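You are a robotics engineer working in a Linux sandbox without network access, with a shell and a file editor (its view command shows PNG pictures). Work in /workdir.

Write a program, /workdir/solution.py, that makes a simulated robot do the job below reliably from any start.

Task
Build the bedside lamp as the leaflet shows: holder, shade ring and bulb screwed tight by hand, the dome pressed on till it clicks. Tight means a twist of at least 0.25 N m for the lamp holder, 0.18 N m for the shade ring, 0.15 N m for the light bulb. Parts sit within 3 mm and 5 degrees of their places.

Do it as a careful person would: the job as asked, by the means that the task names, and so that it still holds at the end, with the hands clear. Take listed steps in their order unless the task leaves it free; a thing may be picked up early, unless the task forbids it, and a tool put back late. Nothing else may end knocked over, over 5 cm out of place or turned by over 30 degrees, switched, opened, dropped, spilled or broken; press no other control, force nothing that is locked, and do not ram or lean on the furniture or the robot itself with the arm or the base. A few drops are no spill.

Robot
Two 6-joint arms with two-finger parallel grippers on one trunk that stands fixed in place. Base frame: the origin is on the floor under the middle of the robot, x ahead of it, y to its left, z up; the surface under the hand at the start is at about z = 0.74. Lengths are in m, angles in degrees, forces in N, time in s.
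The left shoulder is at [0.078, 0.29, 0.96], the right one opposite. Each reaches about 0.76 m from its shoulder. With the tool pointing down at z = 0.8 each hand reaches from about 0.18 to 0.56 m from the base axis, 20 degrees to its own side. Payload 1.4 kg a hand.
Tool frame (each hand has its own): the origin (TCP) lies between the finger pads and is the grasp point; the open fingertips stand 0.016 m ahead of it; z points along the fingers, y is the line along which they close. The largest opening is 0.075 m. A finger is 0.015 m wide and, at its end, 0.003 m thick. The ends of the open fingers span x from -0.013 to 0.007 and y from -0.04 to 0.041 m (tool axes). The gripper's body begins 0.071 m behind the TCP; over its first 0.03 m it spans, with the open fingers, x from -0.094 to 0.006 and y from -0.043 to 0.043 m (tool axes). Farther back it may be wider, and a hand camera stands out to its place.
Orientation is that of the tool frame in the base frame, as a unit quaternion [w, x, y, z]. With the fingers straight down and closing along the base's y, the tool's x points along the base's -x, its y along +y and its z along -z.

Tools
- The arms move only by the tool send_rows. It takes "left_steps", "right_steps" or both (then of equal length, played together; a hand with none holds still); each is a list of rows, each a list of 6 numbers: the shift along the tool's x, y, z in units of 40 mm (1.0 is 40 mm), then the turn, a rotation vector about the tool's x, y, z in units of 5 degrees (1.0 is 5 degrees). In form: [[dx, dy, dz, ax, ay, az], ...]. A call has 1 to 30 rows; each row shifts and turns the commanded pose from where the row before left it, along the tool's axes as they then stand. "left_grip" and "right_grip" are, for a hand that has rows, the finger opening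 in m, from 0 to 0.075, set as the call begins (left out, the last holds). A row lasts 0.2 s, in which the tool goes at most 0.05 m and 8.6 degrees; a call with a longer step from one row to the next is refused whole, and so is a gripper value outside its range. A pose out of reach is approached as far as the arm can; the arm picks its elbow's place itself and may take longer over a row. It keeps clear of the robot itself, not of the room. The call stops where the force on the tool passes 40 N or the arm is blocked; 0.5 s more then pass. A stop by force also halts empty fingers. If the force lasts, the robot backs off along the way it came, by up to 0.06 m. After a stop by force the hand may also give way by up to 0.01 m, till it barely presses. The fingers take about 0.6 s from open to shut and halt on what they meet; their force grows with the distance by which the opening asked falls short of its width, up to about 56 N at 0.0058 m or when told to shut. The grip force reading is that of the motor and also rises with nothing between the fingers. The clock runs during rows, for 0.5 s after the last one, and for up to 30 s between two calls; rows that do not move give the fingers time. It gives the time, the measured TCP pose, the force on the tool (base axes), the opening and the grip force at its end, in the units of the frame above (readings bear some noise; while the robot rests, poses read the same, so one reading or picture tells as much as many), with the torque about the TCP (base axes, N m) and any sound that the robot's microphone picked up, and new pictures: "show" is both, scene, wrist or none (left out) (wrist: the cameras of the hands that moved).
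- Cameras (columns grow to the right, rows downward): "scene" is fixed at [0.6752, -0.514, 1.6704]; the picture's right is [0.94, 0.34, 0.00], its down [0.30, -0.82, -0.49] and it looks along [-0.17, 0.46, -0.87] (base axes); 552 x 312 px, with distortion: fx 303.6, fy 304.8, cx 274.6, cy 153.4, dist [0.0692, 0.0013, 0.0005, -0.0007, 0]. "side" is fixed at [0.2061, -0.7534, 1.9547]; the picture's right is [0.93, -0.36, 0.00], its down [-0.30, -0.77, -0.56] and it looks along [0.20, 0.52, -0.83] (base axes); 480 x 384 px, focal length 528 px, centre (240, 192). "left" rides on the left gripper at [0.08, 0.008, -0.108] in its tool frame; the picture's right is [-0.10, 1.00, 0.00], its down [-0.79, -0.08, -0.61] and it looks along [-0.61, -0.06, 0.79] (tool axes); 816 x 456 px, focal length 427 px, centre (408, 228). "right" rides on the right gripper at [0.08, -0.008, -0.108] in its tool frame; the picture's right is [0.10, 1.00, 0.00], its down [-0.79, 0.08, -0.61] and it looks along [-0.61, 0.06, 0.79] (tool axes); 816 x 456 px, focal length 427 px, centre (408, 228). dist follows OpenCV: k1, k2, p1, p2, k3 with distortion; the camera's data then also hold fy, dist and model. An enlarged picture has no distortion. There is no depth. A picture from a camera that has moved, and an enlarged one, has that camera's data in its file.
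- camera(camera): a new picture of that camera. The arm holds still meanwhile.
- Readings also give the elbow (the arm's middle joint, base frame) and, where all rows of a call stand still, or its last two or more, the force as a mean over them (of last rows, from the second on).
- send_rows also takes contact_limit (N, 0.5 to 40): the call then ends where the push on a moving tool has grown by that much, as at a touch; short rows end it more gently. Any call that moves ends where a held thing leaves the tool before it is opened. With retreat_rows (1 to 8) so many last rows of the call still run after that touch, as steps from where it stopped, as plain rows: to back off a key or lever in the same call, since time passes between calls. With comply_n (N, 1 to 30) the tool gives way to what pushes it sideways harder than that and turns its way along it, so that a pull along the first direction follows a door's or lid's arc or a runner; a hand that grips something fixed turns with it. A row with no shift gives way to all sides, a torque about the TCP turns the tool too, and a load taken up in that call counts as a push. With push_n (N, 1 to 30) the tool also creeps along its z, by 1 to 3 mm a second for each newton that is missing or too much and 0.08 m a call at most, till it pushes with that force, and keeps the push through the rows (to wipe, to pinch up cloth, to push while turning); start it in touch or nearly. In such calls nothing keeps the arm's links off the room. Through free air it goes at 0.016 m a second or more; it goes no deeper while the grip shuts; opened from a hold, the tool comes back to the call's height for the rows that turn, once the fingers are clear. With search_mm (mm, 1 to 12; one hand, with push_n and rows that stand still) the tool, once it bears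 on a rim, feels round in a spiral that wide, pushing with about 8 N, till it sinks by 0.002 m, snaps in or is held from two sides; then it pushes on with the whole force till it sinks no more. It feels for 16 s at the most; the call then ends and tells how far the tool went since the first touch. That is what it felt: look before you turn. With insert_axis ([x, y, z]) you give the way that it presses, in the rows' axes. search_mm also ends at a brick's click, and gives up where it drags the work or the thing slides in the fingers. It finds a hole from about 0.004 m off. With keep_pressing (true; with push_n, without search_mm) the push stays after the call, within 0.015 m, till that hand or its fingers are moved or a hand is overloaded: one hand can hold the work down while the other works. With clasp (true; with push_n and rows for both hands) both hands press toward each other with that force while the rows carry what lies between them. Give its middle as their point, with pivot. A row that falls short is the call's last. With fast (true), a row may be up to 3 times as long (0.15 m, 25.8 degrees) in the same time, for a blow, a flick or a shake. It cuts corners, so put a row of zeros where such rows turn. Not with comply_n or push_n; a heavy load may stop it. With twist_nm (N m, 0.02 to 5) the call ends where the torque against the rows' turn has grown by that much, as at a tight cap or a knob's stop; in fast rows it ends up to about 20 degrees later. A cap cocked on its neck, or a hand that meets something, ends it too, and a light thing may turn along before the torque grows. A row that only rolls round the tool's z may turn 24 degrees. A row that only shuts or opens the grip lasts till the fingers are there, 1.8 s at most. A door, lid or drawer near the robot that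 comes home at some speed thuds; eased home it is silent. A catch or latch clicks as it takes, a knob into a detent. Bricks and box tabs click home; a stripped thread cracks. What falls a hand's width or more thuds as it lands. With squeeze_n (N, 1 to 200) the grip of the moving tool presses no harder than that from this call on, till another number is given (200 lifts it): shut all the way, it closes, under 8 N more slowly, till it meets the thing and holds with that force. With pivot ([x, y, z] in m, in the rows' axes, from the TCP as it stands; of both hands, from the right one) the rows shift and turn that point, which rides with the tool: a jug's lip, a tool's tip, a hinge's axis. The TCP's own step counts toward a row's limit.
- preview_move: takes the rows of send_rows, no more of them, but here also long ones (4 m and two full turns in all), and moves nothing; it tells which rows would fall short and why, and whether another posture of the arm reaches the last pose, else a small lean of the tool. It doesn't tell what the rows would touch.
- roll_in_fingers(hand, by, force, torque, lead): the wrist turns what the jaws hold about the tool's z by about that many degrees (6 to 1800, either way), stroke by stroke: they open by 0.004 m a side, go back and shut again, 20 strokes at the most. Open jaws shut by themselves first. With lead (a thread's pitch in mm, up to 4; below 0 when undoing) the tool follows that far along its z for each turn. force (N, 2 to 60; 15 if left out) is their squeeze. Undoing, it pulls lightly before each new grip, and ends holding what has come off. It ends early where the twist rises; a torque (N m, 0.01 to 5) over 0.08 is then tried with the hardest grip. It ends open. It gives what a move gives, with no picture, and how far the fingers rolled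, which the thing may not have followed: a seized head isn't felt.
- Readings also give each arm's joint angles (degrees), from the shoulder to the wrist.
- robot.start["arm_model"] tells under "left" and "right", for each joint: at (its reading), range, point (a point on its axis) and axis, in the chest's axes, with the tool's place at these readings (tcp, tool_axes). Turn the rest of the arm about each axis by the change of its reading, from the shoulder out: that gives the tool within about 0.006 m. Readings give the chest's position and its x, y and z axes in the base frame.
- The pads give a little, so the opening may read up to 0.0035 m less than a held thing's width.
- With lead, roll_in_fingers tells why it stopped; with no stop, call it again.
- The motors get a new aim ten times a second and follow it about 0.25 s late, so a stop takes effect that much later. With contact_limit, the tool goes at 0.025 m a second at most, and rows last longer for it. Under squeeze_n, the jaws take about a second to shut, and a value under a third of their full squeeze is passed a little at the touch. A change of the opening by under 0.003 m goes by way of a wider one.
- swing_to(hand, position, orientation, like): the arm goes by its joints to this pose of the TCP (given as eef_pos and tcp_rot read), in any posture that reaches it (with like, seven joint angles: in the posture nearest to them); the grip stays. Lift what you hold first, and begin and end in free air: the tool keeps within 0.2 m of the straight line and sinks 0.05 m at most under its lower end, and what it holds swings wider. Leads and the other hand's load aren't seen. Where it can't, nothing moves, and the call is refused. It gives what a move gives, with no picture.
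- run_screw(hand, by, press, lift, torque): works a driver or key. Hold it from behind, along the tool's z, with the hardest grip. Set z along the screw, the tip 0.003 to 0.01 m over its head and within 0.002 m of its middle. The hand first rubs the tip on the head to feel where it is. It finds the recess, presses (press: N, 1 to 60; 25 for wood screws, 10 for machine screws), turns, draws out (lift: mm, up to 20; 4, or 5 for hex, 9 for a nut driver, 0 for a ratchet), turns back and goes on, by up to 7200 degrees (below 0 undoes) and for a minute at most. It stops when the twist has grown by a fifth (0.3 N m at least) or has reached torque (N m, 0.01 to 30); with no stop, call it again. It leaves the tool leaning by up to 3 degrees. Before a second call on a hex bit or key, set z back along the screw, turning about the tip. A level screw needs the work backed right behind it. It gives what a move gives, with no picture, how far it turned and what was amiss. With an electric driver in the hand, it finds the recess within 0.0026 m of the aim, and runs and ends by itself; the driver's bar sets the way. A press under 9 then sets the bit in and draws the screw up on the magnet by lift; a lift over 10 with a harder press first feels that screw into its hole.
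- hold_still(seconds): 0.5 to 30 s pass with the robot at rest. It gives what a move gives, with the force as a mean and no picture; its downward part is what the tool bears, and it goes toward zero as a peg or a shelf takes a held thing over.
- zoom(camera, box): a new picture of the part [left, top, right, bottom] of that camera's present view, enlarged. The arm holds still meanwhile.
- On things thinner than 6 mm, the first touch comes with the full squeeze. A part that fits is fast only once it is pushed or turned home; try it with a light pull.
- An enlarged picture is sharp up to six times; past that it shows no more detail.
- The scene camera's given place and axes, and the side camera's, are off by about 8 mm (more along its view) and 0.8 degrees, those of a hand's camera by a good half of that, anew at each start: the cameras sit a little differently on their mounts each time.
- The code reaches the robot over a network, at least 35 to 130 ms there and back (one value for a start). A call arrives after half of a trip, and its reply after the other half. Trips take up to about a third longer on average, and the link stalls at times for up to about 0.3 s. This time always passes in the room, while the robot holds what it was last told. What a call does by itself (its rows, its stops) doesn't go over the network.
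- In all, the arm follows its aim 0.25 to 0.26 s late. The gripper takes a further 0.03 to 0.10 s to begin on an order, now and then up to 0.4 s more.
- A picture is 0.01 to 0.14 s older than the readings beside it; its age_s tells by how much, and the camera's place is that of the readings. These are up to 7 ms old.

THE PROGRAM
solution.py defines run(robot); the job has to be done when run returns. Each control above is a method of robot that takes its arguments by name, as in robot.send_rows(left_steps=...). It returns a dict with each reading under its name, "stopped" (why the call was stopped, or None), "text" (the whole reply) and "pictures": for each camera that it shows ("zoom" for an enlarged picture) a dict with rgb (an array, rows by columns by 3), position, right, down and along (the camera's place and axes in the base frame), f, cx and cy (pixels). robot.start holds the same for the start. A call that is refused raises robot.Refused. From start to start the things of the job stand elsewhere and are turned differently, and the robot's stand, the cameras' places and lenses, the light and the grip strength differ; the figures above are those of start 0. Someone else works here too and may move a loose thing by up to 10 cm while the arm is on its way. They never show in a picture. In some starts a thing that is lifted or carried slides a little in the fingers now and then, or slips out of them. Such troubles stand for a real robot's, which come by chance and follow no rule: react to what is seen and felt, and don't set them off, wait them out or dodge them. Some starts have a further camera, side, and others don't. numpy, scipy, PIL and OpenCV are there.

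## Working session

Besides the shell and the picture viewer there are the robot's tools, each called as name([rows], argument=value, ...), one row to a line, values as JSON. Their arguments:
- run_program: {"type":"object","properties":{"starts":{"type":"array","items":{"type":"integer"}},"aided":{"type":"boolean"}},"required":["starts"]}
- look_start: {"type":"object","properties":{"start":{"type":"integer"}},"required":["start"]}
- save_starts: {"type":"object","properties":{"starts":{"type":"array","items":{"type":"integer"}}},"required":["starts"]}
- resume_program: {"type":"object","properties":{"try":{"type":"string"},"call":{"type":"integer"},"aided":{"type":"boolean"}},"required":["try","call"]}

Start 0 reads:
clock: 0.0
left_eef_pos: [0.3015, 0.1429, 0.9624]
left_tcp_rot: [0.0, 0.002, 1.0, -0.007]
left_wrist_force: [0.2, -0.4, -0.1]
left_wrist_torque: [-0.05, 0.03, 0.0]
left_finger_gap: 0.0752
left_grip_force: 0.0
left_joint angles: [28.5, 11.5, 0.0, 95.9, 72.2, 89.3, 28.3]
left_elbow: [0.1227, 0.2656, 1.2183]
right_eef_pos: [0.31, -0.1191, 0.9865]
right_tcp_rot: [-0.001, -0.005, 1.0, 0.006]
right_wrist_force: [0.1, -1.2, 0.3]
right_wrist_torque: [0.02, -0.01, 0.04]
right_finger_gap: 0.0752
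right_grip_force: 0.1
right_joint angles: [31.4, 16.0, 0.0, 84.8, 78.9, 89.4, 30.7]
right_elbow: [0.1407, -0.2522, 1.2168]
chest position: [0.0001, 0.0001, 0.96]
chest axes: [[1.0, 0.0, 0.0], [0.0, 1.0, 0.0], [0.0, 0.0, 1.0]]
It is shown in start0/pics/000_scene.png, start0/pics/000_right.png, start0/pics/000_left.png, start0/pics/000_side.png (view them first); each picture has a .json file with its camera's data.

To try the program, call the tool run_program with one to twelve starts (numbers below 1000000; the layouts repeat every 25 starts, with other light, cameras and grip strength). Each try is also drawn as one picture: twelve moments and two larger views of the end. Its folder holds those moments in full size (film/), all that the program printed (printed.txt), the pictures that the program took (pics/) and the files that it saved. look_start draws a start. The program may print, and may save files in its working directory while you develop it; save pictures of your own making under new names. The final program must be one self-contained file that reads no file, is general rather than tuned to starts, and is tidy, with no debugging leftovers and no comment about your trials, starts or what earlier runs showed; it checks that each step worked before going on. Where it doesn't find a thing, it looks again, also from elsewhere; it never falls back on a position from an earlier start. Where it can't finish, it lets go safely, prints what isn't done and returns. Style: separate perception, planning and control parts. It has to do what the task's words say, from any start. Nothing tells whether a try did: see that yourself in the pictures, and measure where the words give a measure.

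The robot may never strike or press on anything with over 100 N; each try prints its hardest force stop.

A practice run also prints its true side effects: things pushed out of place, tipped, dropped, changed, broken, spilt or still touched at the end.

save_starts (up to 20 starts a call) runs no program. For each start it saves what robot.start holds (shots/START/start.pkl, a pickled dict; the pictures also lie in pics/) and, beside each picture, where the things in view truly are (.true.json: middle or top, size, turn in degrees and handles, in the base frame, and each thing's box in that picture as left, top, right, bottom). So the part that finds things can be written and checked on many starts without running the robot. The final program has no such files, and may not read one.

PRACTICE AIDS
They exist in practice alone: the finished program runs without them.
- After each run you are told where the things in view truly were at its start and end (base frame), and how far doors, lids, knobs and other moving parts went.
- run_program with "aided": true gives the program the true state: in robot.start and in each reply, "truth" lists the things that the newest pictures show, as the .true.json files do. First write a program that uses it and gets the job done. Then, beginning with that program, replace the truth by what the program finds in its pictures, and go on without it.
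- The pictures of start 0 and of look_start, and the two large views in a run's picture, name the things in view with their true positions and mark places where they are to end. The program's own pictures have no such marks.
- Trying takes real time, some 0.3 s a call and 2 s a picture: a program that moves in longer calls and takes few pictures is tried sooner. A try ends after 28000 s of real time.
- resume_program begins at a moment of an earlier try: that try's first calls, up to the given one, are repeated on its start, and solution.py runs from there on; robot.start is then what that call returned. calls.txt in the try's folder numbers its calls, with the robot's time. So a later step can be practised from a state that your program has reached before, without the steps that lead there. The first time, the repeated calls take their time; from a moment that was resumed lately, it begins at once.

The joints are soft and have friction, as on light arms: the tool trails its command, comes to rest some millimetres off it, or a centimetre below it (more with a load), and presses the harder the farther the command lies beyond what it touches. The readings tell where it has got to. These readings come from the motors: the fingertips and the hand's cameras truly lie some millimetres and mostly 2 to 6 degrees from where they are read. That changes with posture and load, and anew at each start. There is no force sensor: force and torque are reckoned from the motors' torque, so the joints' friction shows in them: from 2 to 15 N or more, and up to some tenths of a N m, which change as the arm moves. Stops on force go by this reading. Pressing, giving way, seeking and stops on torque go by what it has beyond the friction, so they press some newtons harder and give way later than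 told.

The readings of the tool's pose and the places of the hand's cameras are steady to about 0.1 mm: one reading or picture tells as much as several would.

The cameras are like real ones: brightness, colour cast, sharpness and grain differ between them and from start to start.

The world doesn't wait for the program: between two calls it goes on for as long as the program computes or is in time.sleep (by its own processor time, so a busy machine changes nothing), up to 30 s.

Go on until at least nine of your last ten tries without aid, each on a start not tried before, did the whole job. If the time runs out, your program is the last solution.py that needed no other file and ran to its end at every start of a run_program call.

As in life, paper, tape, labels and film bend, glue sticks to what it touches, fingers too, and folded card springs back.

```bash
cd /workdir; ls -laR . | head -60; for f in start0/pics/*.json; do echo $f; cat $f; echo; done; nproc; free -g; python3 -V; pip list 2>/dev/null
```

```text
.:
total 16
drwxr-xr-x  4 agent agent 4096 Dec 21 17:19 .
drwxr-xr-x 22 root  root  4096 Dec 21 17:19 ..
drwxr-xr-x  2 agent agent 4096 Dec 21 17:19 pics
drwxr-xr-x  3 agent agent 4096 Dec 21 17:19 start0

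./pics:
total 8
drwxr-xr-x 2 agent agent 4096 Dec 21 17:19 .
drwxr-xr-x 4 agent agent 4096 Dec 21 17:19 ..

./start0:
total 12
drwxr-xr-x 3 agent agent 4096 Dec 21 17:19 .
drwxr-xr-x 4 agent agent 4096 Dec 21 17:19 ..
drwxr-xr-x 2 agent agent 4096 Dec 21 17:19 pics

./start0/pics:
total 1300
drwxr-xr-x 2 agent agent   4096 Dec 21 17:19 .
drwxr-xr-x 3 agent agent   4096 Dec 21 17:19 ..
-rw-r--r-- 1 agent agent    198 Jan  1  1970 000_left.json
-rw-r--r-- 1 agent agent 395500 Jan  1  1970 000_left.png
-rw-r--r-- 1 agent agent    197 Jan  1  1970 000_right.json
-rw-r--r-- 1 agent agent 424179 Jan  1  1970 000_right.png
-rw-r--r-- 1 agent agent    272 Jan  1  1970 000_scene.json
-rw-r--r-- 1 agent agent 220148 Jan  1  1970 000_scene.png
-rw-r--r-- 1 agent agent    199 Jan  1  1970 000_side.json
-rw-r--r-- 1 agent agent 259865 Jan  1  1970 000_side.png
start0/pics/000_left.json
{"position": [0.2219, 0.1524, 1.0698], "right": [0.1007, 0.9948, -0.0142], "down": [0.7875, -0.071, 0.6122], "along": [0.608, -0.0728, -0.7906], "f": 427.0, "cx": 408.0, "cy": 228.0, "age_s": 0.028}
start0/pics/000_right.json
{"position": [0.2306, -0.1286, 1.0941], "right": [-0.108, 0.9941, 0.0121], "down": [0.7877, 0.078, 0.6111], "along": [0.6065, 0.0755, -0.7915], "f": 427.0, "cx": 408.0, "cy": 228.0, "age_s": 0.027}
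start0/pics/000_scene.json
{"position": [0.6752, -0.514, 1.6704], "right": [0.9401, 0.3409, 0.0], "down": [0.297, -0.819, -0.491], "along": [-0.1674, 0.4616, -0.8712], "f": 303.6, "cx": 274.6, "cy": 153.4, "fy": 304.8, "dist": [0.0692, 0.0013, 0.0005, -0.0007, 0], "model": "radial", "age_s": 0.118}
start0/pics/000_side.json
{"position": [0.2061, -0.7534, 1.9547], "right": [0.9315, -0.3636, 0.0], "down": [-0.3009, -0.7707, -0.5617], "along": [0.2043, 0.5233, -0.8273], "f": 527.5, "cx": 240.0, "cy": 192.0, "age_s": 0.091}
2
               total        used        free      shared  buff/cache   available
Mem:               3           0           3           0           0           3
Swap:              0           0           0
Python 3.13.15
```

View /workdir/start0/pics/000_scene.png

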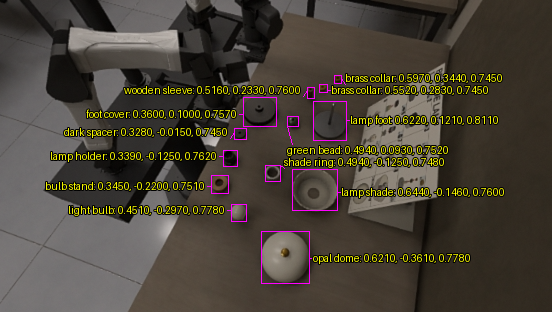

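View /workdir/start0/pics/000_right.png

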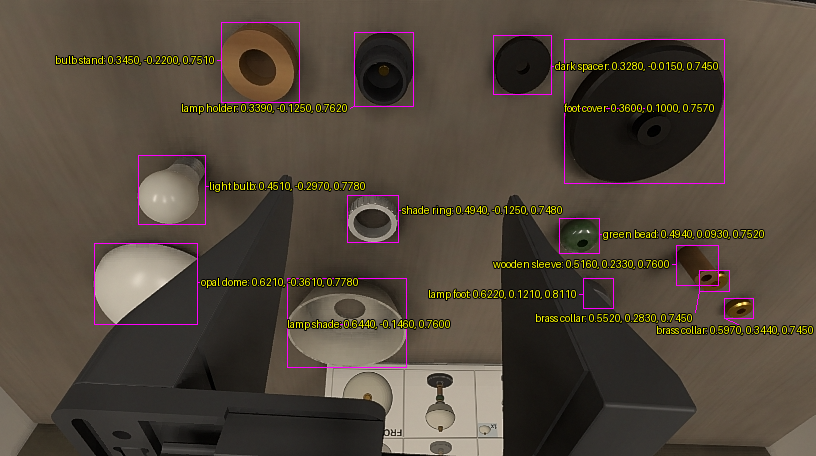

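View /workdir/start0/pics/000_left.png

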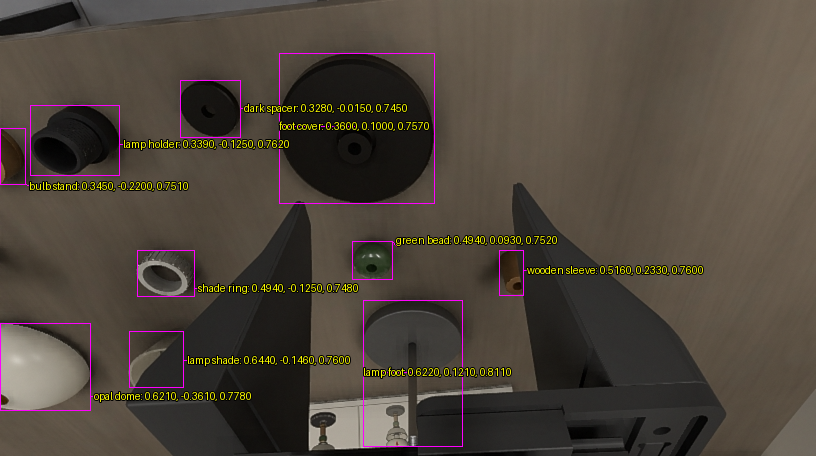

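View /workdir/start0/pics/000_side.png

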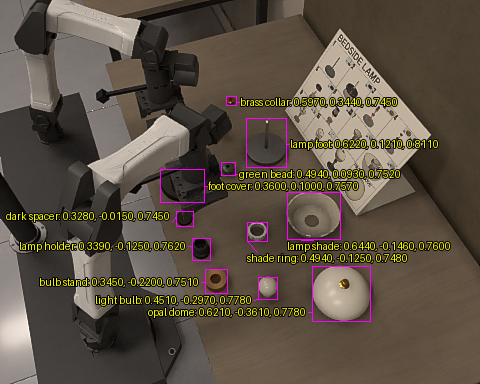

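save_starts(starts=[0,1,2,3,4,5,6,7,8,9,10,11,12,13,14,15,16,17,18,19])

```text
shots/0: start.pkl, pics/000_scene.true.json, pics/000_right.true.json, pics/000_left.true.json, pics/000_side.true.json
shots/1: start.pkl, pics/000_scene.true.json, pics/000_right.true.json, pics/000_left.true.json, pics/000_side.true.json
shots/2: start.pkl, pics/000_scene.true.json, pics/000_right.true.json, pics/000_left.true.json, pics/000_side.true.json
shots/3: start.pkl, pics/000_scene.true.json, pics/000_right.true.json, pics/000_left.true.json, pics/000_side.true.json
shots/4: start.pkl, pics/000_scene.true.json, pics/000_right.true.json, pics/000_left.true.json, pics/000_side.true.json
shots/5: start.pkl, pics/000_scene.true.json, pics/000_right.true.json, pics/000_left.true.json, pics/000_side.true.json
shots/6: start.pkl, pics/000_scene.true.json, pics/000_right.true.json, pics/000_left.true.json, pics/000_side.true.json
shots/7: start.pkl, pics/000_scene.true.json, pics/000_right.true.json, pics/000_left.true.json, pics/000_side.true.json
shots/8: start.pkl, pics/000_scene.true.json, pics/000_right.true.json, pics/000_left.true.json, pics/000_side.true.json
shots/9: start.pkl, pics/000_scene.true.json, pics/000_right.true.json, pics/000_left.true.json, pics/000_side.true.json
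shots/10: start.pkl, pics/000_scene.true.json, pics/000_right.true.json, pics/000_left.true.json, pics/000_side.true.json
shots/11: start.pkl, pics/000_scene.true.json, pics/000_right.true.json, pics/000_left.true.json, pics/000_side.true.json
shots/12: start.pkl, pics/000_scene.true.json, pics/000_right.true.json, pics/000_left.true.json, pics/000_side.true.json
shots/13: start.pkl, pics/000_scene.true.json, pics/000_right.true.json, pics/000_left.true.json, pics/000_side.true.json
shots/14: start.pkl, pics/000_scene.true.json, pics/000_right.true.json, pics/000_left.true.json, pics/000_side.true.json
shots/15: start.pkl, pics/000_scene.true.json, pics/000_right.true.json, pics/000_left.true.json, pics/000_side.true.json
shots/16: start.pkl, pics/000_scene.true.json, pics/000_right.true.json, pics/000_left.true.json, pics/000_side.true.json
shots/17: start.pkl, pics/000_scene.true.json, pics/000_right.true.json, pics/000_left.true.json, pics/000_side.true.json
shots/18: start.pkl, pics/000_scene.true.json, pics/000_right.true.json, pics/000_left.true.json, pics/000_side.true.json
shots/19: start.pkl, pics/000_scene.true.json, pics/000_right.true.json, pics/000_left.true.json, pics/000_side.true.json
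```

```bash
cd /workdir; ls -la shots/0 shots/0/pics; cat shots/0/pics/000_scene.true.json; echo; python3 -c "
import pickle
d=pickle.load(open('shots/0/start.pkl','rb'))
for k,v in d.items():
    if k=='pictures':
        for c,p in v.items():
            print(c,{a:(b if a!='rgb' else b.shape) for a,b in p.items()})
    else: print(k,':',v)
"
```

```text
shots/0:
total 3244
drwxr-xr-x  3 agent agent    4096 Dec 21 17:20 .
drwxr-xr-x 22 agent agent    4096 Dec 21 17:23 ..
drwxr-xr-x  2 agent agent    4096 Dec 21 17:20 pics
-rw-r--r--  1 agent agent 3307380 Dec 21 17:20 start.pkl

shots/0/pics:
total 1284
drwxr-xr-x 2 agent agent   4096 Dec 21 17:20 .
drwxr-xr-x 3 agent agent   4096 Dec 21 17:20 ..
-rw-r--r-- 1 agent agent    198 Jan  1  1970 000_left.json
-rw-r--r-- 1 agent agent 396936 Jan  1  1970 000_left.png
-rw-r--r-- 1 agent agent   2143 Jan  1  1970 000_left.true.json
-rw-r--r-- 1 agent agent    197 Jan  1  1970 000_right.json
-rw-r--r-- 1 agent agent 419739 Jan  1  1970 000_right.png
-rw-r--r-- 1 agent agent   2233 Jan  1  1970 000_right.true.json
-rw-r--r-- 1 agent agent    272 Jan  1  1970 000_scene.json
-rw-r--r-- 1 agent agent 204686 Jan  1  1970 000_scene.png
-rw-r--r-- 1 agent agent   2232 Jan  1  1970 000_scene.true.json
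-rw-r--r-- 1 agent agent    199 Jan  1  1970 000_side.json
-rw-r--r-- 1 agent agent 246179 Jan  1  1970 000_side.png
-rw-r--r-- 1 agent agent   2180 Jan  1  1970 000_side.true.json
{"time_s": 0.0, "things": [{"name": "lamp foot", "centre": [0.622, 0.121, 0.811], "size": [0.116, 0.116, 0.142], "yaw": 14.0, "tilt": 0, "foot_top_z": [0.74, 0.882], "box": [313, 101, 346, 140]}, {"name": "foot cover", "centre": [0.36, 0.1, 0.757], "size": [0.125, 0.125, 0.034], "yaw": 83.0, "tilt": 0, "foot_top_z": [0.74, 0.774], "box": [243, 97, 276, 126]}, {"name": "brass collar", "centre": [0.552, 0.283, 0.745], "size": [0.03, 0.03, 0.011], "yaw": -154.0, "tilt": 0, "foot_top_z": [0.74, 0.751], "box": [319, 84, 327, 92]}, {"name": "wooden sleeve", "centre": [0.516, 0.233, 0.76], "size": [0.024, 0.024, 0.04], "yaw": 163.0, "tilt": 0, "foot_top_z": [0.74, 0.78], "box": [307, 87, 314, 98]}, {"name": "green bead", "centre": [0.494, 0.093, 0.752], "size": [0.04, 0.04, 0.024], "yaw": 42.0, "tilt": 0, "foot_top_z": [0.74, 0.764], "box": [287, 116, 298, 126]}, {"name": "brass collar", "centre": [0.597, 0.344, 0.745], "size": [0.03, 0.03, 0.011], "yaw": -72.0, "tilt": 0, "foot_top_z": [0.74, 0.751], "box": [334, 75, 341, 83]}, {"name": "dark spacer", "centre": [0.328, -0.015, 0.745], "size": [0.044, 0.044, 0.01], "yaw": 16.0, "tilt": 0, "foot_top_z": [0.74, 0.75], "box": [234, 128, 246, 139]}, {"name": "lamp shade", "centre": [0.644, -0.146, 0.76], "size": [0.14, 0.14, 0.04], "yaw": -93.0, "tilt": 0, "foot_top_z": [0.74, 0.78], "box": [292, 169, 337, 210]}, {"name": "lamp holder", "centre": [0.339, -0.125, 0.762], "size": [0.046, 0.046, 0.044], "yaw": -37.0, "tilt": 0, "foot_top_z": [0.74, 0.784], "box": [223, 150, 237, 166]}, {"name": "shade ring", "centre": [0.494, -0.125, 0.748], "size": [0.051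, 0.051, 0.016], "yaw": -123.0, "tilt": 0, "foot_top_z": [0.74, 0.756], "box": [265, 165, 280, 181]}, {"name": "light bulb", "centre": [0.451, -0.297, 0.778], "size": [0.045, 0.045, 0.076], "yaw": 32.0, "tilt": 0, "foot_top_z": [0.74, 0.816], "box": [231, 204, 246, 221]}, {"name": "opal dome", "centre": [0.621, -0.361, 0.778], "size": [0.14, 0.136, 0.076], "yaw": 13.0, "tilt": 0, "foot_top_z": [0.74, 0.816], "box": [261, 231, 309, 283]}, {"name": "bulb stand", "centre": [0.345, -0.22, 0.751], "size": [0.054, 0.054, 0.023], "yaw": -90.0, "tilt": 0, "foot_top_z": [0.74, 0.763], "box": [211, 175, 228, 193]}]}
stopped : None
text : clock: 0.0
left_eef_pos: [0.3015, 0.1429, 0.9624]
left_tcp_rot: [0.0, 0.002, 1.0, -0.007]
left_wrist_force: [0.2, -0.4, -0.1]
left_wrist_torque: [-0.05, 0.03, 0.0]
left_finger_gap: 0.0752
left_grip_force: 0.0
left_joint angles: [28.5, 11.5, 0.0, 95.9, 72.2, 89.3, 28.3]
left_elbow: [0.1227, 0.2656, 1.2183]
right_eef_pos: [0.31, -0.1191, 0.9865]
right_tcp_rot: [-0.001, -0.005, 1.0, 0.006]
right_wrist_force: [0.1, -1.2, 0.3]
right_wrist_torque: [0.02, -0.01, 0.04]
right_finger_gap: 0.0752
right_grip_force: 0.1
right_joint angles: [31.4, 16.0, 0.0, 84.8, 78.9, 89.4, 30.7]
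right_elbow: [0.1407, -0.2522, 1.2168]
chest position: [0.0001, 0.0001, 0.96]
chest axes: [[1.0, 0.0, 0.0], [0.0, 1.0, 0.0], [0.0, 0.0, 1.0]]
clock : 0.0
left_eef_pos : [0.3015, 0.1429, 0.9624]
left_tcp_rot : [0.0, 0.002, 1.0, -0.007]
left_wrist_force : [0.2, -0.4, -0.1]
left_wrist_torque : [-0.05, 0.03, 0.0]
left_finger_gap : 0.0752
left_grip_force : 0.0
left_joint angles : [28.5, 11.5, 0.0, 95.9, 72.2, 89.3, 28.3]
left_elbow : [0.1227, 0.2656, 1.2183]
right_eef_pos : [0.31, -0.1191, 0.9865]
right_tcp_rot : [-0.001, -0.005, 1.0, 0.006]
right_wrist_force : [0.1, -1.2, 0.3]
right_wrist_torque : [0.02, -0.01, 0.04]
right_finger_gap : 0.0752
right_grip_force : 0.1
right_joint angles : [31.4, 16.0, 0.0, 84.8, 78.9, 89.4, 30.7]
right_elbow : [0.1407, -0.2522, 1.2168]
chest position : [0.0001, 0.0001, 0.96]
chest axes : [[1.0, 0.0, 0.0], [0.0, 1.0, 0.0], [0.0, 0.0, 1.0]]
scene {'position': array([ 0.6752, -0.514 ,  1.6704]), 'right': array([0.9401, 0.3409, 0.    ]), 'down': array([ 0.297, -0.819, -0.491]), 'along': array([-0.1674,  0.4616, -0.8712]), 'f': 303.6, 'cx': 274.6, 'cy': 153.4, 'fy': 304.8, 'dist': array([ 0.0692,  0.0013,  0.0005, -0.0007,  0.    ]), 'model': 'radial', 'age_s': 0.118, 'rgb': (312, 552, 3)}
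right {'position': array([ 0.2306, -0.1286,  1.0941]), 'right': array([-0.108 ,  0.9941,  0.0121]), 'down': array([0.7877, 0.078 , 0.6111]), 'along': array([ 0.6065,  0.0755, -0.7915]), 'f': 427.0, 'cx': 408.0, 'cy': 228.0, 'age_s': 0.027, 'rgb': (456, 816, 3)}
left {'position': array([0.2219, 0.1524, 1.0698]), 'right': array([ 0.1007,  0.9948, -0.0142]), 'down': array([ 0.7875, -0.071 ,  0.6122]), 'along': array([ 0.608 , -0.0728, -0.7906]), 'f': 427.0, 'cx': 408.0, 'cy': 228.0, 'age_s': 0.028, 'rgb': (456, 816, 3)}
side {'position': array([ 0.2061, -0.7534,  1.9547]), 'right': array([ 0.9315, -0.3636,  0.    ]), 'down': array([-0.3009, -0.7707, -0.5617]), 'along': array([ 0.2043,  0.5233, -0.8273]), 'f': 527.5, 'cx': 240.0, 'cy': 192.0, 'age_s': 0.091, 'rgb': (384, 480, 3)}
arm_model : {'left': {'at': [28.49, 11.5, 0.0, 95.9, 72.24, 89.28, 28.3], 'range': [[-148.0, 173.0], [-88.0, 118.0], [0.0, 0.0], [2.0, 175.0], [-88.0, 88.0], [2.0, 178.0], [-118.0, 118.0]], 'point': [[0.06, 0.3, -0.0409], [0.0776, 0.2904, 0.0], [0.0776, 0.2904, 0.0], [0.1238, 0.2653, 0.2587], [0.3451, 0.1452, 0.2427], [0.3802, 0.1262, 0.1689], [0.3455, 0.1445, 0.1334]], 'axis': [[0.0, 0.0, -1.0], [0.4771, 0.8789, 0.0], [0.0, 0.0, 0.0], [0.4771, 0.8789, 0.0], [0.4771, 0.8789, 0.0], [0.8789, -0.4771, 0.0062], [0.0006, 0.0141, 0.9999]], 'slides': [False, False, False, False, False, False, False], 'tcp': [0.3014, 0.1428, 0.0024], 'tool_axes': [[-1.0, 0.0034, 0.0005], [0.0033, 0.9999, -0.0141], [-0.0006, -0.0141, -0.9999]]}, 'right': {'at': [31.35, 15.96, 0.0, 84.85, 78.94, 89.36, 30.73], 'range': [[-148.0, 173.0], [-88.0, 118.0], [0.0, 0.0], [2.0, 175.0], [-88.0, 88.0], [2.0, 178.0], [-118.0, 118.0]], 'point': [[0.06, -0.3, -0.0409], [0.0771, -0.2896, 0.0], [0.0771, -0.2896, 0.0], [0.1391, -0.2518, 0.2538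], [0.3542, -0.1207, 0.2668], [0.3882, -0.1, 0.193], [0.3544, -0.1202, 0.1575]], 'axis': [[0.0, 0.0, 1.0], [-0.5203, 0.854, 0.0], [0.0, 0.0, 0.0], [-0.5203, 0.854, 0.0], [-0.5203, 0.854, 0.0], [-0.854, -0.5203, -0.0044], [-0.002, 0.0118, -0.9999]], 'slides': [False, False, False, False, False, False, False], 'tcp': [0.3101, -0.1191, 0.0266], 'tool_axes': [[-0.9999, -0.0109, 0.0019], [-0.0109, 0.9999, 0.0118], [-0.002, 0.0118, -0.9999]]}}
```

save_starts(starts=[20,21,22,23,24,25,26,27,28,29,30,31,32,33,34,35,36,37,38,39])

```text
shots/20: start.pkl, pics/000_scene.true.json, pics/000_right.true.json, pics/000_left.true.json, pics/000_side.true.json
shots/21: start.pkl, pics/000_scene.true.json, pics/000_right.true.json, pics/000_left.true.json, pics/000_side.true.json
shots/22: start.pkl, pics/000_scene.true.json, pics/000_right.true.json, pics/000_left.true.json, pics/000_side.true.json
shots/23: start.pkl, pics/000_scene.true.json, pics/000_right.true.json, pics/000_left.true.json, pics/000_side.true.json
shots/24: start.pkl, pics/000_scene.true.json, pics/000_right.true.json, pics/000_left.true.json, pics/000_side.true.json
shots/25: start.pkl, pics/000_scene.true.json, pics/000_right.true.json, pics/000_left.true.json, pics/000_side.true.json
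shots/26: start.pkl, pics/000_scene.true.json, pics/000_right.true.json, pics/000_left.true.json, pics/000_side.true.json
shots/27: start.pkl, pics/000_scene.true.json, pics/000_right.true.json, pics/000_left.true.json, pics/000_side.true.json
shots/28: start.pkl, pics/000_scene.true.json, pics/000_right.true.json, pics/000_left.true.json, pics/000_side.true.json
shots/29: start.pkl, pics/000_scene.true.json, pics/000_right.true.json, pics/000_left.true.json, pics/000_side.true.json
shots/30: start.pkl, pics/000_scene.true.json, pics/000_right.true.json, pics/000_left.true.json, pics/000_side.true.json
shots/31: start.pkl, pics/000_scene.true.json, pics/000_right.true.json, pics/000_left.true.json, pics/000_side.true.json
shots/32: start.pkl, pics/000_scene.true.json, pics/000_right.true.json, pics/000_left.true.json, pics/000_side.true.json
shots/33: start.pkl, pics/000_scene.true.json, pics/000_right.true.json, pics/000_left.true.json, pics/000_side.true.json
shots/34: start.pkl, pics/000_scene.true.json, pics/000_right.true.json, pics/000_left.true.json, pics/000_side.true.json
shots/35: start.pkl, pics/000_scene.true.json, pics/000_right.true.json, pics/000_left.true.json, pics/000_side.true.json
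shots/36: start.pkl, pics/000_scene.true.json, pics/000_right.true.json, pics/000_left.true.json, pics/000_side.true.json
shots/37: start.pkl, pics/000_scene.true.json, pics/000_right.true.json, pics/000_left.true.json, pics/000_side.true.json
shots/38: start.pkl, pics/000_scene.true.json, pics/000_right.true.json, pics/000_left.true.json, pics/000_side.true.json
shots/39: start.pkl, pics/000_scene.true.json, pics/000_right.true.json, pics/000_left.true.json, pics/000_side.true.json
```

```bash
cd /workdir; mkdir -p dev view; cat > dev/mont.py <<'E'
import sys, numpy as np
from PIL import Image, ImageDraw
def mont(files, out, cols=3, scale=1.0, labels=None):
    ims=[Image.open(f).convert('RGB') if isinstance(f,str) else Image.fromarray(f) for f in files]
    ims=[i.resize((int(i.width*scale),int(i.height*scale)),Image.LANCZOS) if scale!=1 else i for i in ims]
    w=max(i.width for i in ims);h=max(i.height for i in ims)
    rows=(len(ims)+cols-1)//cols
    M=Image.new('RGB',(w*cols,h*rows))
    for k,i in enumerate(ims):
        M.paste(i,((k%cols)*w,(k//cols)*h))
        l=labels[k] if labels else (files[k][-28:] if isinstance(files[k],str) else str(k))
        ImageDraw.Draw(M).text(((k%cols)*w+3,(k//cols)*h+3),str(l),fill=(255,255,0))
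    M.save(out)
if __name__=='__main__':
    mont(sys.argv[4:],sys.argv[1],int(sys.argv[2]),float(sys.argv[3]))
E
python3 dev/mont.py view/a.png 3 1 $(for i in $(seq 0 11); do echo shots/$i/pics/000_scene.png; done)
python3 - <<'E'
import json,glob,pickle
for s in range(40):
    T={}
    for c in ['scene','side','left','right']:
        for t in json.load(open(f'/workdir/shots/{s}/pics/000_{c}.true.json'))['things']:
            T[(t['name'],tuple(t['centre']))]=t
    d=pickle.load(open(f'/workdir/shots/{s}/start.pkl','rb'))
    if s<26: print(s,len(T),' '.join(f"{k[0].split()[-1]}({k[1][0]:.2f},{k[1][1]:.2f})" for k in sorted(T)))
    if s in(0,1,2,3,4,5):print('   ',[(k[0],T[k]['size'],T[k]['foot_top_z'],T[k]['tilt']) for k in sorted(T)])
E
```

```text
0 13 collar(0.55,0.28) collar(0.60,0.34) stand(0.34,-0.22) spacer(0.33,-0.01) cover(0.36,0.10) bead(0.49,0.09) foot(0.62,0.12) holder(0.34,-0.12) shade(0.64,-0.15) bulb(0.45,-0.30) dome(0.62,-0.36) ring(0.49,-0.12) sleeve(0.52,0.23)
    [('brass collar', [0.03, 0.03, 0.011], [0.74, 0.751], 0), ('brass collar', [0.03, 0.03, 0.011], [0.74, 0.751], 0), ('bulb stand', [0.054, 0.054, 0.023], [0.74, 0.763], 0), ('dark spacer', [0.044, 0.044, 0.01], [0.74, 0.75], 0), ('foot cover', [0.125, 0.125, 0.034], [0.74, 0.774], 0), ('green bead', [0.04, 0.04, 0.024], [0.74, 0.764], 0), ('lamp foot', [0.116, 0.116, 0.142], [0.74, 0.882], 0), ('lamp holder', [0.046, 0.046, 0.044], [0.74, 0.784], 0), ('lamp shade', [0.14, 0.14, 0.04], [0.74, 0.78], 0), ('light bulb', [0.045, 0.045, 0.076], [0.74, 0.816], 0), ('opal dome', [0.14, 0.136, 0.076], [0.74, 0.816], 0), ('shade ring', [0.051, 0.051, 0.016], [0.74, 0.756], 0), ('wooden sleeve', [0.024, 0.024, 0.04], [0.74, 0.78], 0)]
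1 13 collar(0.49,0.05) collar(0.56,0.24) stand(0.29,-0.27) spacer(0.45,0.36) cover(0.33,0.02) bead(0.47,-0.10) foot(0.59,-0.07) holder(0.35,-0.12) shade(0.53,-0.24) bulb(0.30,-0.39) dome(0.45,-0.46) ring(0.40,-0.24) sleeve(0.37,0.25)
    [('brass collar', [0.03, 0.03, 0.011], [0.74, 0.751], 0), ('brass collar', [0.03, 0.03, 0.011], [0.74, 0.751], 0), ('bulb stand', [0.054, 0.054, 0.023], [0.74, 0.763], 0), ('dark spacer', [0.044, 0.044, 0.01], [0.74, 0.75], 0), ('foot cover', [0.125, 0.125, 0.034], [0.74, 0.774], 0), ('green bead', [0.04, 0.04, 0.024], [0.74, 0.764], 0), ('lamp foot', [0.116, 0.116, 0.142], [0.74, 0.882], 0), ('lamp holder', [0.046, 0.046, 0.044], [0.74, 0.784], 0), ('lamp shade', [0.14, 0.14, 0.04], [0.74, 0.78], 0), ('light bulb', [0.045, 0.045, 0.076], [0.74, 0.816], 0), ('opal dome', [0.14, 0.136, 0.076], [0.74, 0.816], 0), ('shade ring', [0.051, 0.051, 0.016], [0.74, 0.756], 0), ('wooden sleeve', [0.024, 0.024, 0.04], [0.74, 0.78], 0)]
2 13 collar(0.38,0.38) collar(0.53,0.23) stand(0.29,-0.27) spacer(0.27,-0.02) cover(0.33,0.17) bead(0.46,0.07) foot(0.59,-0.02) holder(0.37,-0.11) shade(0.56,-0.20) bulb(0.34,-0.39) dome(0.51,-0.44) ring(0.27,-0.12) sleeve(0.49,0.17)
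    [('brass collar', [0.03, 0.03, 0.011], [0.74, 0.751], 0), ('brass collar', [0.03, 0.03, 0.011], [0.74, 0.751], 0), ('bulb stand', [0.054, 0.054, 0.023], [0.74, 0.763], 0), ('dark spacer', [0.044, 0.044, 0.01], [0.74, 0.75], 0), ('foot cover', [0.125, 0.125, 0.034], [0.74, 0.774], 0), ('green bead', [0.04, 0.04, 0.024], [0.74, 0.764], 0), ('lamp foot', [0.116, 0.116, 0.142], [0.74, 0.882], 0), ('lamp holder', [0.046, 0.046, 0.044], [0.74, 0.784], 0), ('lamp shade', [0.14, 0.14, 0.04], [0.74, 0.78], 0), ('light bulb', [0.045, 0.045, 0.076], [0.74, 0.816], 0), ('opal dome', [0.14, 0.136, 0.076], [0.74, 0.816], 0), ('shade ring', [0.051, 0.051, 0.016], [0.74, 0.756], 0), ('wooden sleeve', [0.024, 0.024, 0.04], [0.74, 0.78], 0)]
3 13 collar(0.34,0.14) collar(0.51,0.25) stand(0.29,-0.27) spacer(0.49,0.06) cover(0.33,-0.02) bead(0.45,0.14) foot(0.53,-0.12) holder(0.37,-0.21) shade(0.54,-0.35) bulb(0.24,-0.20) dome(0.33,-0.46) ring(0.37,-0.29) sleeve(0.33,0.22)
    [('brass collar', [0.03, 0.03, 0.011], [0.74, 0.751], 0), ('brass collar', [0.03, 0.03, 0.011], [0.74, 0.751], 0), ('bulb stand', [0.054, 0.054, 0.023], [0.74, 0.763], 0), ('dark spacer', [0.044, 0.044, 0.01], [0.74, 0.75], 0), ('foot cover', [0.125, 0.125, 0.034], [0.74, 0.774], 0), ('green bead', [0.04, 0.04, 0.024], [0.74, 0.764], 0), ('lamp foot', [0.116, 0.116, 0.142], [0.74, 0.882], 0), ('lamp holder', [0.046, 0.046, 0.044], [0.74, 0.784], 0), ('lamp shade', [0.14, 0.14, 0.04], [0.74, 0.78], 0), ('light bulb', [0.045, 0.045, 0.076], [0.74, 0.816], 0), ('opal dome', [0.14, 0.136, 0.076], [0.74, 0.816], 0), ('shade ring', [0.051, 0.051, 0.016], [0.74, 0.756], 0), ('wooden sleeve', [0.024, 0.024, 0.04], [0.74, 0.78], 0)]
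4 13 collar(0.50,-0.03) collar(0.66,0.27) stand(0.40,-0.32) spacer(0.53,-0.21) cover(0.43,0.10) bead(0.63,0.12) foot(0.67,-0.04) holder(0.39,-0.21) shade(0.68,-0.36) bulb(0.35,-0.33) dome(0.48,-0.46) ring(0.51,-0.32) sleeve(0.52,0.22)
    [('brass collar', [0.03, 0.03, 0.011], [0.74, 0.751], 0), ('brass collar', [0.03, 0.03, 0.011], [0.74, 0.751], 0), ('bulb stand', [0.054, 0.054, 0.023], [0.74, 0.763], 0), ('dark spacer', [0.044, 0.044, 0.01], [0.74, 0.75], 0), ('foot cover', [0.125, 0.125, 0.034], [0.74, 0.774], 0), ('green bead', [0.04, 0.04, 0.024], [0.74, 0.764], 0), ('lamp foot', [0.116, 0.116, 0.142], [0.74, 0.882], 0), ('lamp holder', [0.046, 0.046, 0.044], [0.74, 0.784], 0), ('lamp shade', [0.14, 0.14, 0.04], [0.74, 0.78], 0), ('light bulb', [0.045, 0.045, 0.076], [0.74, 0.816], 0), ('opal dome', [0.14, 0.136, 0.076], [0.74, 0.816], 0), ('shade ring', [0.051, 0.051, 0.016], [0.74, 0.756], 0), ('wooden sleeve', [0.024, 0.024, 0.04], [0.74, 0.78], 0)]
5 13 collar(0.60,0.03) collar(0.72,0.16) stand(0.48,-0.20) spacer(0.47,0.26) cover(0.46,0.13) bead(0.66,-0.09) foot(0.46,-0.06) holder(0.38,-0.22) shade(0.65,-0.27) bulb(0.48,-0.20) dome(0.47,-0.51) ring(0.45,-0.33) sleeve(0.64,0.24)
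    [('brass collar', [0.03, 0.03, 0.011], [0.74, 0.751], 0), ('brass collar', [0.03, 0.03, 0.011], [0.74, 0.751], 0), ('bulb stand', [0.054, 0.054, 0.023], [0.74, 0.763], 0), ('dark spacer', [0.044, 0.044, 0.01], [0.74, 0.75], 0), ('foot cover', [0.125, 0.125, 0.034], [0.74, 0.774], 0), ('green bead', [0.04, 0.04, 0.024], [0.74, 0.764], 0), ('lamp foot', [0.116, 0.116, 0.142], [0.74, 0.882], 0), ('lamp holder', [0.046, 0.046, 0.044], [0.74, 0.784], 0), ('lamp shade', [0.14, 0.14, 0.04], [0.74, 0.78], 0), ('light bulb', [0.045, 0.045, 0.076], [0.745, 0.821], 0), ('opal dome', [0.14, 0.136, 0.076], [0.74, 0.816], 0), ('shade ring', [0.051, 0.051, 0.016], [0.74, 0.756], 0), ('wooden sleeve', [0.024, 0.024, 0.04], [0.74, 0.78], 0)]
6 13 collar(0.30,-0.04) collar(0.49,0.23) stand(0.28,-0.32) spacer(0.59,-0.10) cover(0.43,0.03) bead(0.34,0.22) foot(0.60,0.01) holder(0.39,-0.12) shade(0.57,-0.23) bulb(0.30,-0.28) dome(0.48,-0.44) ring(0.38,-0.23) sleeve(0.59,0.23)
7 13 collar(0.51,0.41) collar(0.54,0.13) stand(0.34,-0.22) spacer(0.31,0.07) cover(0.43,0.05) bead(0.60,0.33) foot(0.59,0.00) holder(0.42,-0.14) shade(0.62,-0.20) bulb(0.32,-0.16) dome(0.36,-0.36) ring(0.46,-0.23) sleeve(0.33,0.25)
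8 13 collar(0.34,-0.09) collar(0.65,0.08) stand(0.35,-0.32) spacer(0.57,0.10) cover(0.42,0.11) bead(0.53,0.27) foot(0.64,-0.12) holder(0.44,-0.14) shade(0.61,-0.37) bulb(0.34,-0.28) dome(0.40,-0.55) ring(0.48,-0.22) sleeve(0.53,-0.15)
9 13 collar(0.44,0.09) collar(0.45,-0.09) stand(0.40,-0.30) spacer(0.48,0.02) cover(0.56,0.14) bead(0.44,0.24) foot(0.57,-0.15) holder(0.39,-0.23) shade(0.69,-0.35) bulb(0.36,-0.31) dome(0.51,-0.53) ring(0.49,-0.36) sleeve(0.56,0.26)
10 13 collar(0.56,0.08) collar(0.58,0.26) stand(0.40,-0.32) spacer(0.66,0.02) cover(0.40,0.14) bead(0.71,0.12) foot(0.52,-0.12) holder(0.38,-0.21) shade(0.64,-0.29) bulb(0.37,-0.46) dome(0.53,-0.53) ring(0.47,-0.26) sleeve(0.52,0.22)
11 13 collar(0.46,0.39) collar(0.47,0.30) stand(0.42,-0.21) spacer(0.45,0.07) cover(0.74,0.22) bead(0.52,0.03) foot(0.71,-0.01) holder(0.51,-0.10) shade(0.74,-0.24) bulb(0.42,-0.21) dome(0.51,-0.35) ring(0.55,-0.19) sleeve(0.58,0.16)
12 13 collar(0.31,0.17) collar(0.45,0.16) stand(0.39,-0.33) spacer(0.60,0.13) cover(0.37,0.00) bead(0.62,-0.10) foot(0.50,-0.18) holder(0.34,-0.13) shade(0.66,-0.39) bulb(0.36,-0.37) dome(0.42,-0.54) ring(0.48,-0.37) sleeve(0.52,-0.00)
13 13 collar(0.43,-0.01) collar(0.65,0.12) stand(0.45,-0.27) spacer(0.53,0.27) cover(0.70,0.26) bead(0.52,0.08) foot(0.57,-0.05) holder(0.44,-0.19) shade(0.71,-0.24) bulb(0.53,-0.33) dome(0.50,-0.44) ring(0.54,-0.21) sleeve(0.50,0.21)
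14 13 collar(0.29,0.30) collar(0.51,0.12) stand(0.29,-0.30) spacer(0.57,0.22) cover(0.30,-0.10) bead(0.58,-0.15) foot(0.46,-0.09) holder(0.32,-0.22) shade(0.56,-0.34) bulb(0.29,-0.30) dome(0.37,-0.53) ring(0.40,-0.23) sleeve(0.46,0.18)
15 13 collar(0.42,-0.04) collar(0.53,0.06) stand(0.24,-0.32) spacer(0.36,0.03) cover(0.25,0.03) bead(0.32,0.15) foot(0.53,0.19) holder(0.28,-0.12) shade(0.43,-0.17) bulb(0.27,-0.20) dome(0.39,-0.49) ring(0.38,-0.33) sleeve(0.45,0.29)
16 13 collar(0.39,0.17) collar(0.48,0.01) stand(0.40,-0.22) spacer(0.61,0.21) cover(0.52,0.34) bead(0.38,0.24) foot(0.66,0.07) holder(0.50,-0.09) shade(0.64,-0.18) bulb(0.35,-0.35) dome(0.55,-0.44) ring(0.48,-0.22) sleeve(0.36,0.02)
17 14 collar(0.40,0.31) collar(0.58,0.06) stand(0.57,-0.30) spacer(0.35,-0.06) cover(0.31,0.11) bead(0.21,0.05) foot(0.47,0.03) holder(0.44,-0.12) shade(0.69,-0.08) leaflet(0.70,0.23) bulb(0.53,-0.31) dome(0.72,-0.36) ring(0.53,-0.19) sleeve(0.45,0.28)
18 13 collar(0.31,0.16) collar(0.58,0.21) stand(0.38,-0.32) spacer(0.63,0.29) cover(0.47,-0.06) bead(0.73,0.11) foot(0.46,0.17) holder(0.38,-0.19) shade(0.63,-0.36) bulb(0.38,-0.32) dome(0.43,-0.46) ring(0.53,-0.20) sleeve(0.58,0.06)
19 13 collar(0.41,-0.10) collar(0.62,0.27) stand(0.34,-0.27) spacer(0.46,-0.01) cover(0.35,0.11) bead(0.54,0.06) foot(0.58,-0.09) holder(0.42,-0.19) shade(0.66,-0.36) bulb(0.30,-0.37) dome(0.47,-0.44) ring(0.51,-0.26) sleeve(0.46,0.13)
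20 13 collar(0.52,0.04) collar(0.53,0.19) stand(0.31,-0.39) spacer(0.35,0.19) cover(0.32,0.03) bead(0.54,-0.03) foot(0.32,-0.14) holder(0.31,-0.27) shade(0.59,-0.43) bulb(0.29,-0.35) dome(0.36,-0.60) ring(0.42,-0.40) sleeve(0.49,0.11)
21 13 collar(0.37,0.14) collar(0.39,0.08) stand(0.34,-0.37) spacer(0.56,0.09) cover(0.41,-0.05) bead(0.57,0.01) foot(0.62,-0.11) holder(0.43,-0.28) shade(0.66,-0.44) bulb(0.33,-0.49) dome(0.46,-0.60) ring(0.43,-0.39) sleeve(0.51,0.19)
22 13 collar(0.30,-0.08) collar(0.65,0.00) stand(0.34,-0.32) spacer(0.65,-0.15) cover(0.41,0.12) bead(0.35,0.28) foot(0.50,-0.08) holder(0.42,-0.20) shade(0.63,-0.29) bulb(0.41,-0.38) dome(0.46,-0.53) ring(0.33,-0.20) sleeve(0.58,0.14)
23 13 collar(0.37,0.18) collar(0.61,0.08) stand(0.38,-0.31) spacer(0.35,-0.03) cover(0.56,0.30) bead(0.33,0.32) foot(0.47,0.01) holder(0.36,-0.18) shade(0.61,-0.25) bulb(0.34,-0.34) dome(0.51,-0.47) ring(0.47,-0.16) sleeve(0.63,0.16)
24 13 collar(0.61,0.07) collar(0.62,-0.04) stand(0.40,-0.40) spacer(0.51,0.18) cover(0.67,0.26) bead(0.43,0.10) foot(0.42,-0.10) holder(0.40,-0.26) shade(0.68,-0.35) bulb(0.44,-0.47) dome(0.52,-0.52) ring(0.52,-0.27) sleeve(0.59,-0.12)
25 13 collar(0.55,0.28) collar(0.60,0.34) stand(0.34,-0.22) spacer(0.33,-0.01) cover(0.36,0.10) bead(0.49,0.09) foot(0.62,0.12) holder(0.34,-0.12) shade(0.64,-0.15) bulb(0.45,-0.30) dome(0.62,-0.36) ring(0.49,-0.12) sleeve(0.52,0.23)
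```

View /workdir/view/a.png

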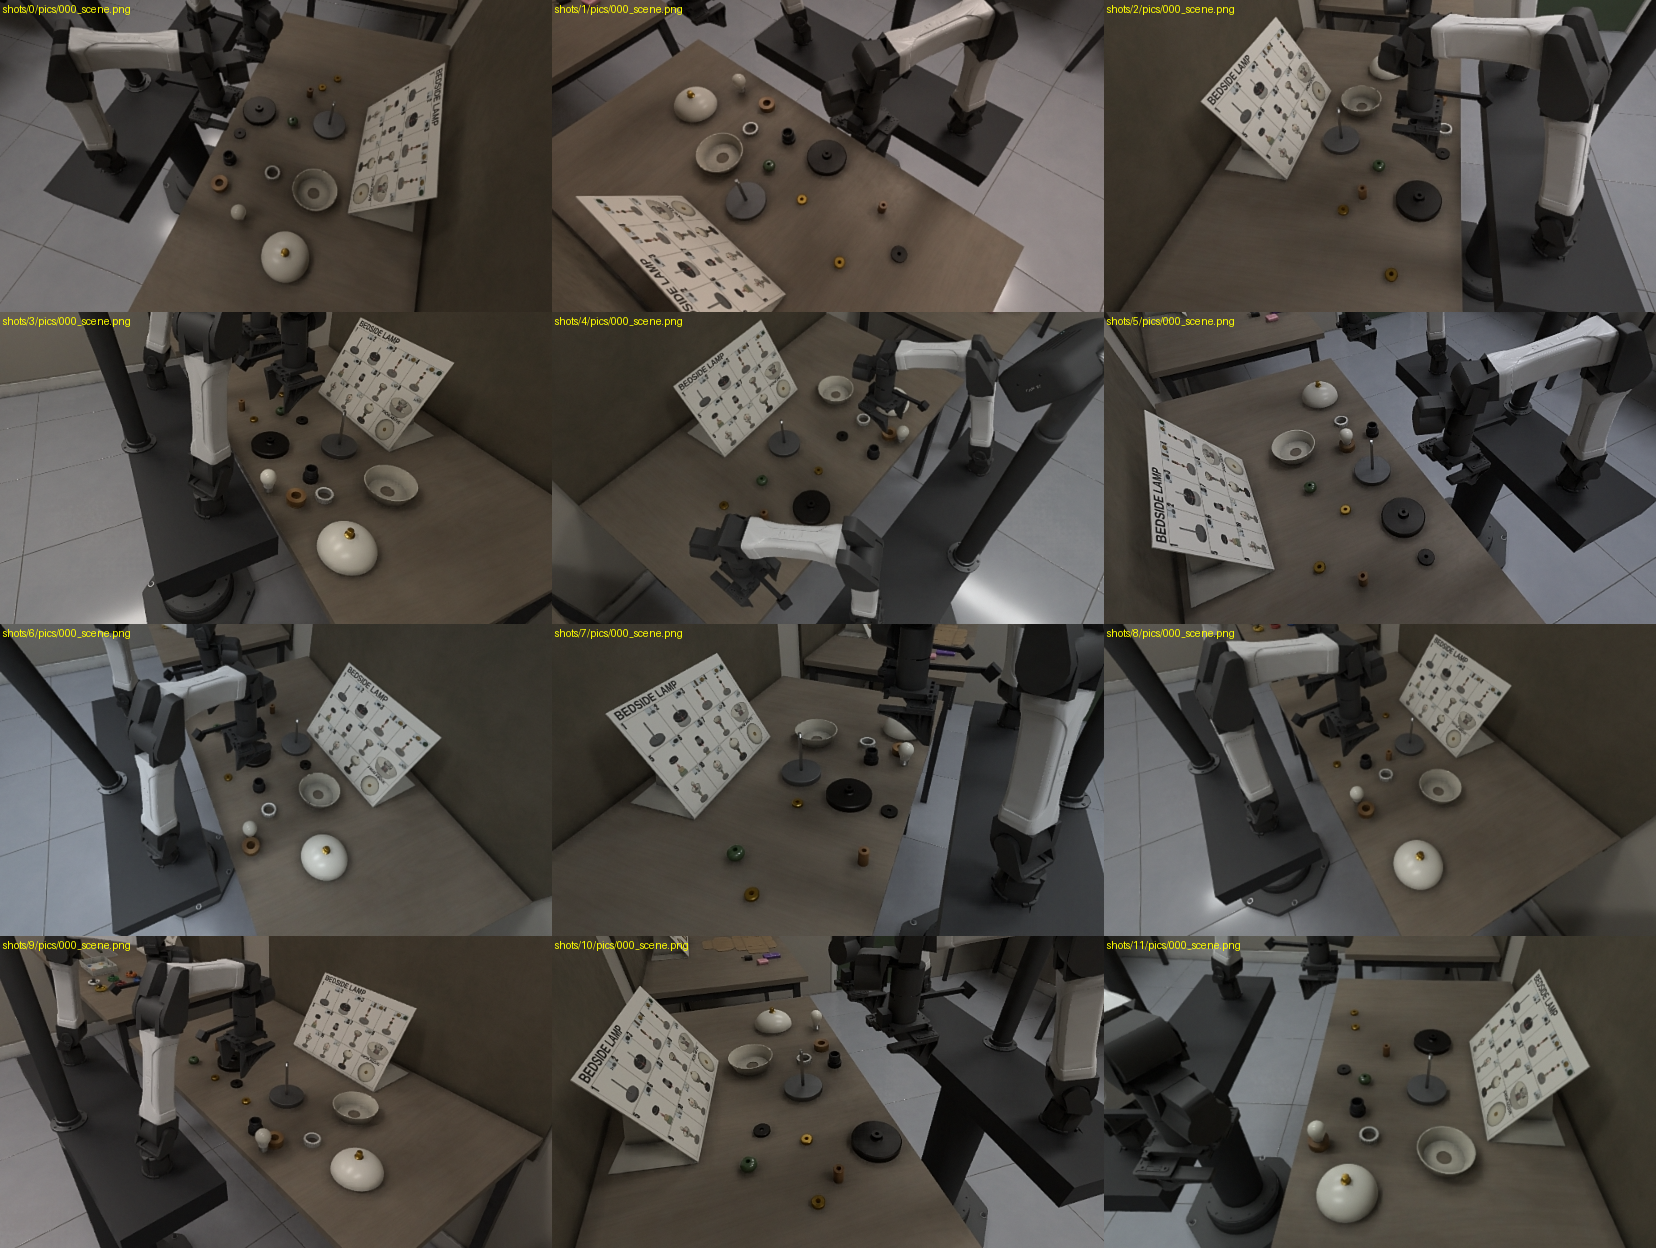

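```bash
cd /workdir; cat > solution.py <<'E'
import numpy as np
def run(robot):
    s=robot.start
    print(list(s.keys()))
    print([m for m in dir(robot) if not m.startswith('_')])
    r=robot.zoom(camera='scene',box=[200,0,330,130]) if False else None
    for cam in s['pictures']:
        if cam in('scene','side'):
            p=s['pictures'][cam]
            print(cam,p['position'])
    r=robot.zoom(camera='side',box=[280,20,440,220])
    print(r['text'])
    print({k:v for k,v in r['pictures']['zoom'].items() if k!='rgb'}, r['pictures']['zoom']['rgb'].shape)
    # tilt right hand to look ahead
    r=robot.send_rows(right_steps=[[0,0,-0.3,0,1.4,0]]*10,show='wrist')
    print(r['text'])
    r=robot.zoom(camera='right',box=[200,0,616,300])
    print(r['text'])
E
python3 - <<'E'
import json
for t in json.load(open('/workdir/shots/17/pics/000_scene.true.json'))['things']: print(t)
for c in ['side','left','right']:
  for t in json.load(open(f'/workdir/shots/17/pics/000_{c}.true.json'))['things']: 
    if 'leaf' in t['name']:print(t)
E
```

```text
{'name': 'lamp foot', 'centre': [0.472, 0.025, 0.811], 'size': [0.116, 0.116, 0.142], 'yaw': -54.0, 'tilt': 0, 'foot_top_z': [0.74, 0.882], 'box': [282, 101, 316, 148]}
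{'name': 'foot cover', 'centre': [0.309, 0.113, 0.757], 'size': [0.125, 0.125, 0.034], 'yaw': -48.0, 'tilt': 0, 'foot_top_z': [0.74, 0.774], 'box': [255, 101, 289, 122]}
{'name': 'brass collar', 'centre': [0.396, 0.31, 0.745], 'size': [0.03, 0.03, 0.011], 'yaw': -121.0, 'tilt': 0, 'foot_top_z': [0.74, 0.751], 'box': [312, 94, 320, 99]}
{'name': 'wooden sleeve', 'centre': [0.453, 0.277, 0.76], 'size': [0.024, 0.024, 0.04], 'yaw': 7.0, 'tilt': 0, 'foot_top_z': [0.74, 0.78], 'box': [322, 94, 329, 107]}
{'name': 'green bead', 'centre': [0.206, 0.053, 0.752], 'size': [0.04, 0.04, 0.024], 'yaw': -143.0, 'tilt': 0, 'foot_top_z': [0.74, 0.764], 'box': [235, 106, 246, 115]}
{'name': 'brass collar', 'centre': [0.582, 0.062, 0.745], 'size': [0.03, 0.03, 0.011], 'yaw': 102.0, 'tilt': 0, 'foot_top_z': [0.74, 0.751], 'box': [329, 137, 338, 145]}
{'name': 'dark spacer', 'centre': [0.347, -0.062, 0.745], 'size': [0.044, 0.044, 0.01], 'yaw': -45.0, 'tilt': 0, 'foot_top_z': [0.74, 0.75], 'box': [248, 133, 261, 143]}
{'name': 'lamp shade', 'centre': [0.693, -0.076, 0.76], 'size': [0.14, 0.14, 0.04], 'yaw': -64.0, 'tilt': 0, 'foot_top_z': [0.74, 0.78], 'box': [326, 153, 376, 190]}
{'name': 'lamp holder', 'centre': [0.442, -0.119, 0.762], 'size': [0.046, 0.046, 0.044], 'yaw': -152.0, 'tilt': 0, 'foot_top_z': [0.74, 0.784], 'box': [262, 143, 276, 161]}
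{'name': 'shade ring', 'centre': [0.533, -0.191, 0.748], 'size': [0.051, 0.051, 0.016], 'yaw': 49.0, 'tilt': 0, 'foot_top_z': [0.74, 0.756], 'box': [274, 171, 291, 187]}
{'name': 'light bulb', 'centre': [0.534, -0.313, 0.778], 'size': [0.045, 0.045, 0.076], 'yaw': -141.0, 'tilt': 0, 'foot_top_z': [0.74, 0.816], 'box': [250, 184, 267, 209]}
{'name': 'opal dome', 'centre': [0.721, -0.361, 0.778], 'size': [0.14, 0.136, 0.076], 'yaw': -87.0, 'tilt': 0, 'foot_top_z': [0.74, 0.816], 'box': [285, 221, 345, 277]}
{'name': 'bulb stand', 'centre': [0.574, -0.296, 0.751], 'size': [0.054, 0.054, 0.023], 'yaw': -50.0, 'tilt': 0, 'foot_top_z': [0.74, 0.763], 'box': [266, 195, 286, 216]}
{'name': 'leaflet', 'centre': [0.699, 0.229, 0.873], 'size': [0.42, 0.193, 0.265], 'yaw': -46.0, 'tilt': 0, 'foot_top_z': [0.74, 1.005], 'box': [337, 30, 463, 171]}
{'name': 'leaflet', 'centre': [0.699, 0.229, 0.873], 'size': [0.42, 0.193, 0.265], 'yaw': -46.0, 'tilt': 0, 'foot_top_z': [0.74, 1.005], 'box': [269, 80, 380, 202]}
{'name': 'leaflet', 'centre': [0.699, 0.229, 0.873], 'size': [0.42, 0.193, 0.265], 'yaw': -46.0, 'tilt': 0, 'foot_top_z': [0.74, 1.005], 'box': [343, 286, 756, 456]}
{'name': 'leaflet', 'centre': [0.699, 0.229, 0.873], 'size': [0.42, 0.193, 0.265], 'yaw': -46.0, 'tilt': 0, 'foot_top_z': [0.74, 1.005], 'box': [430, 247, 816, 456]}
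```

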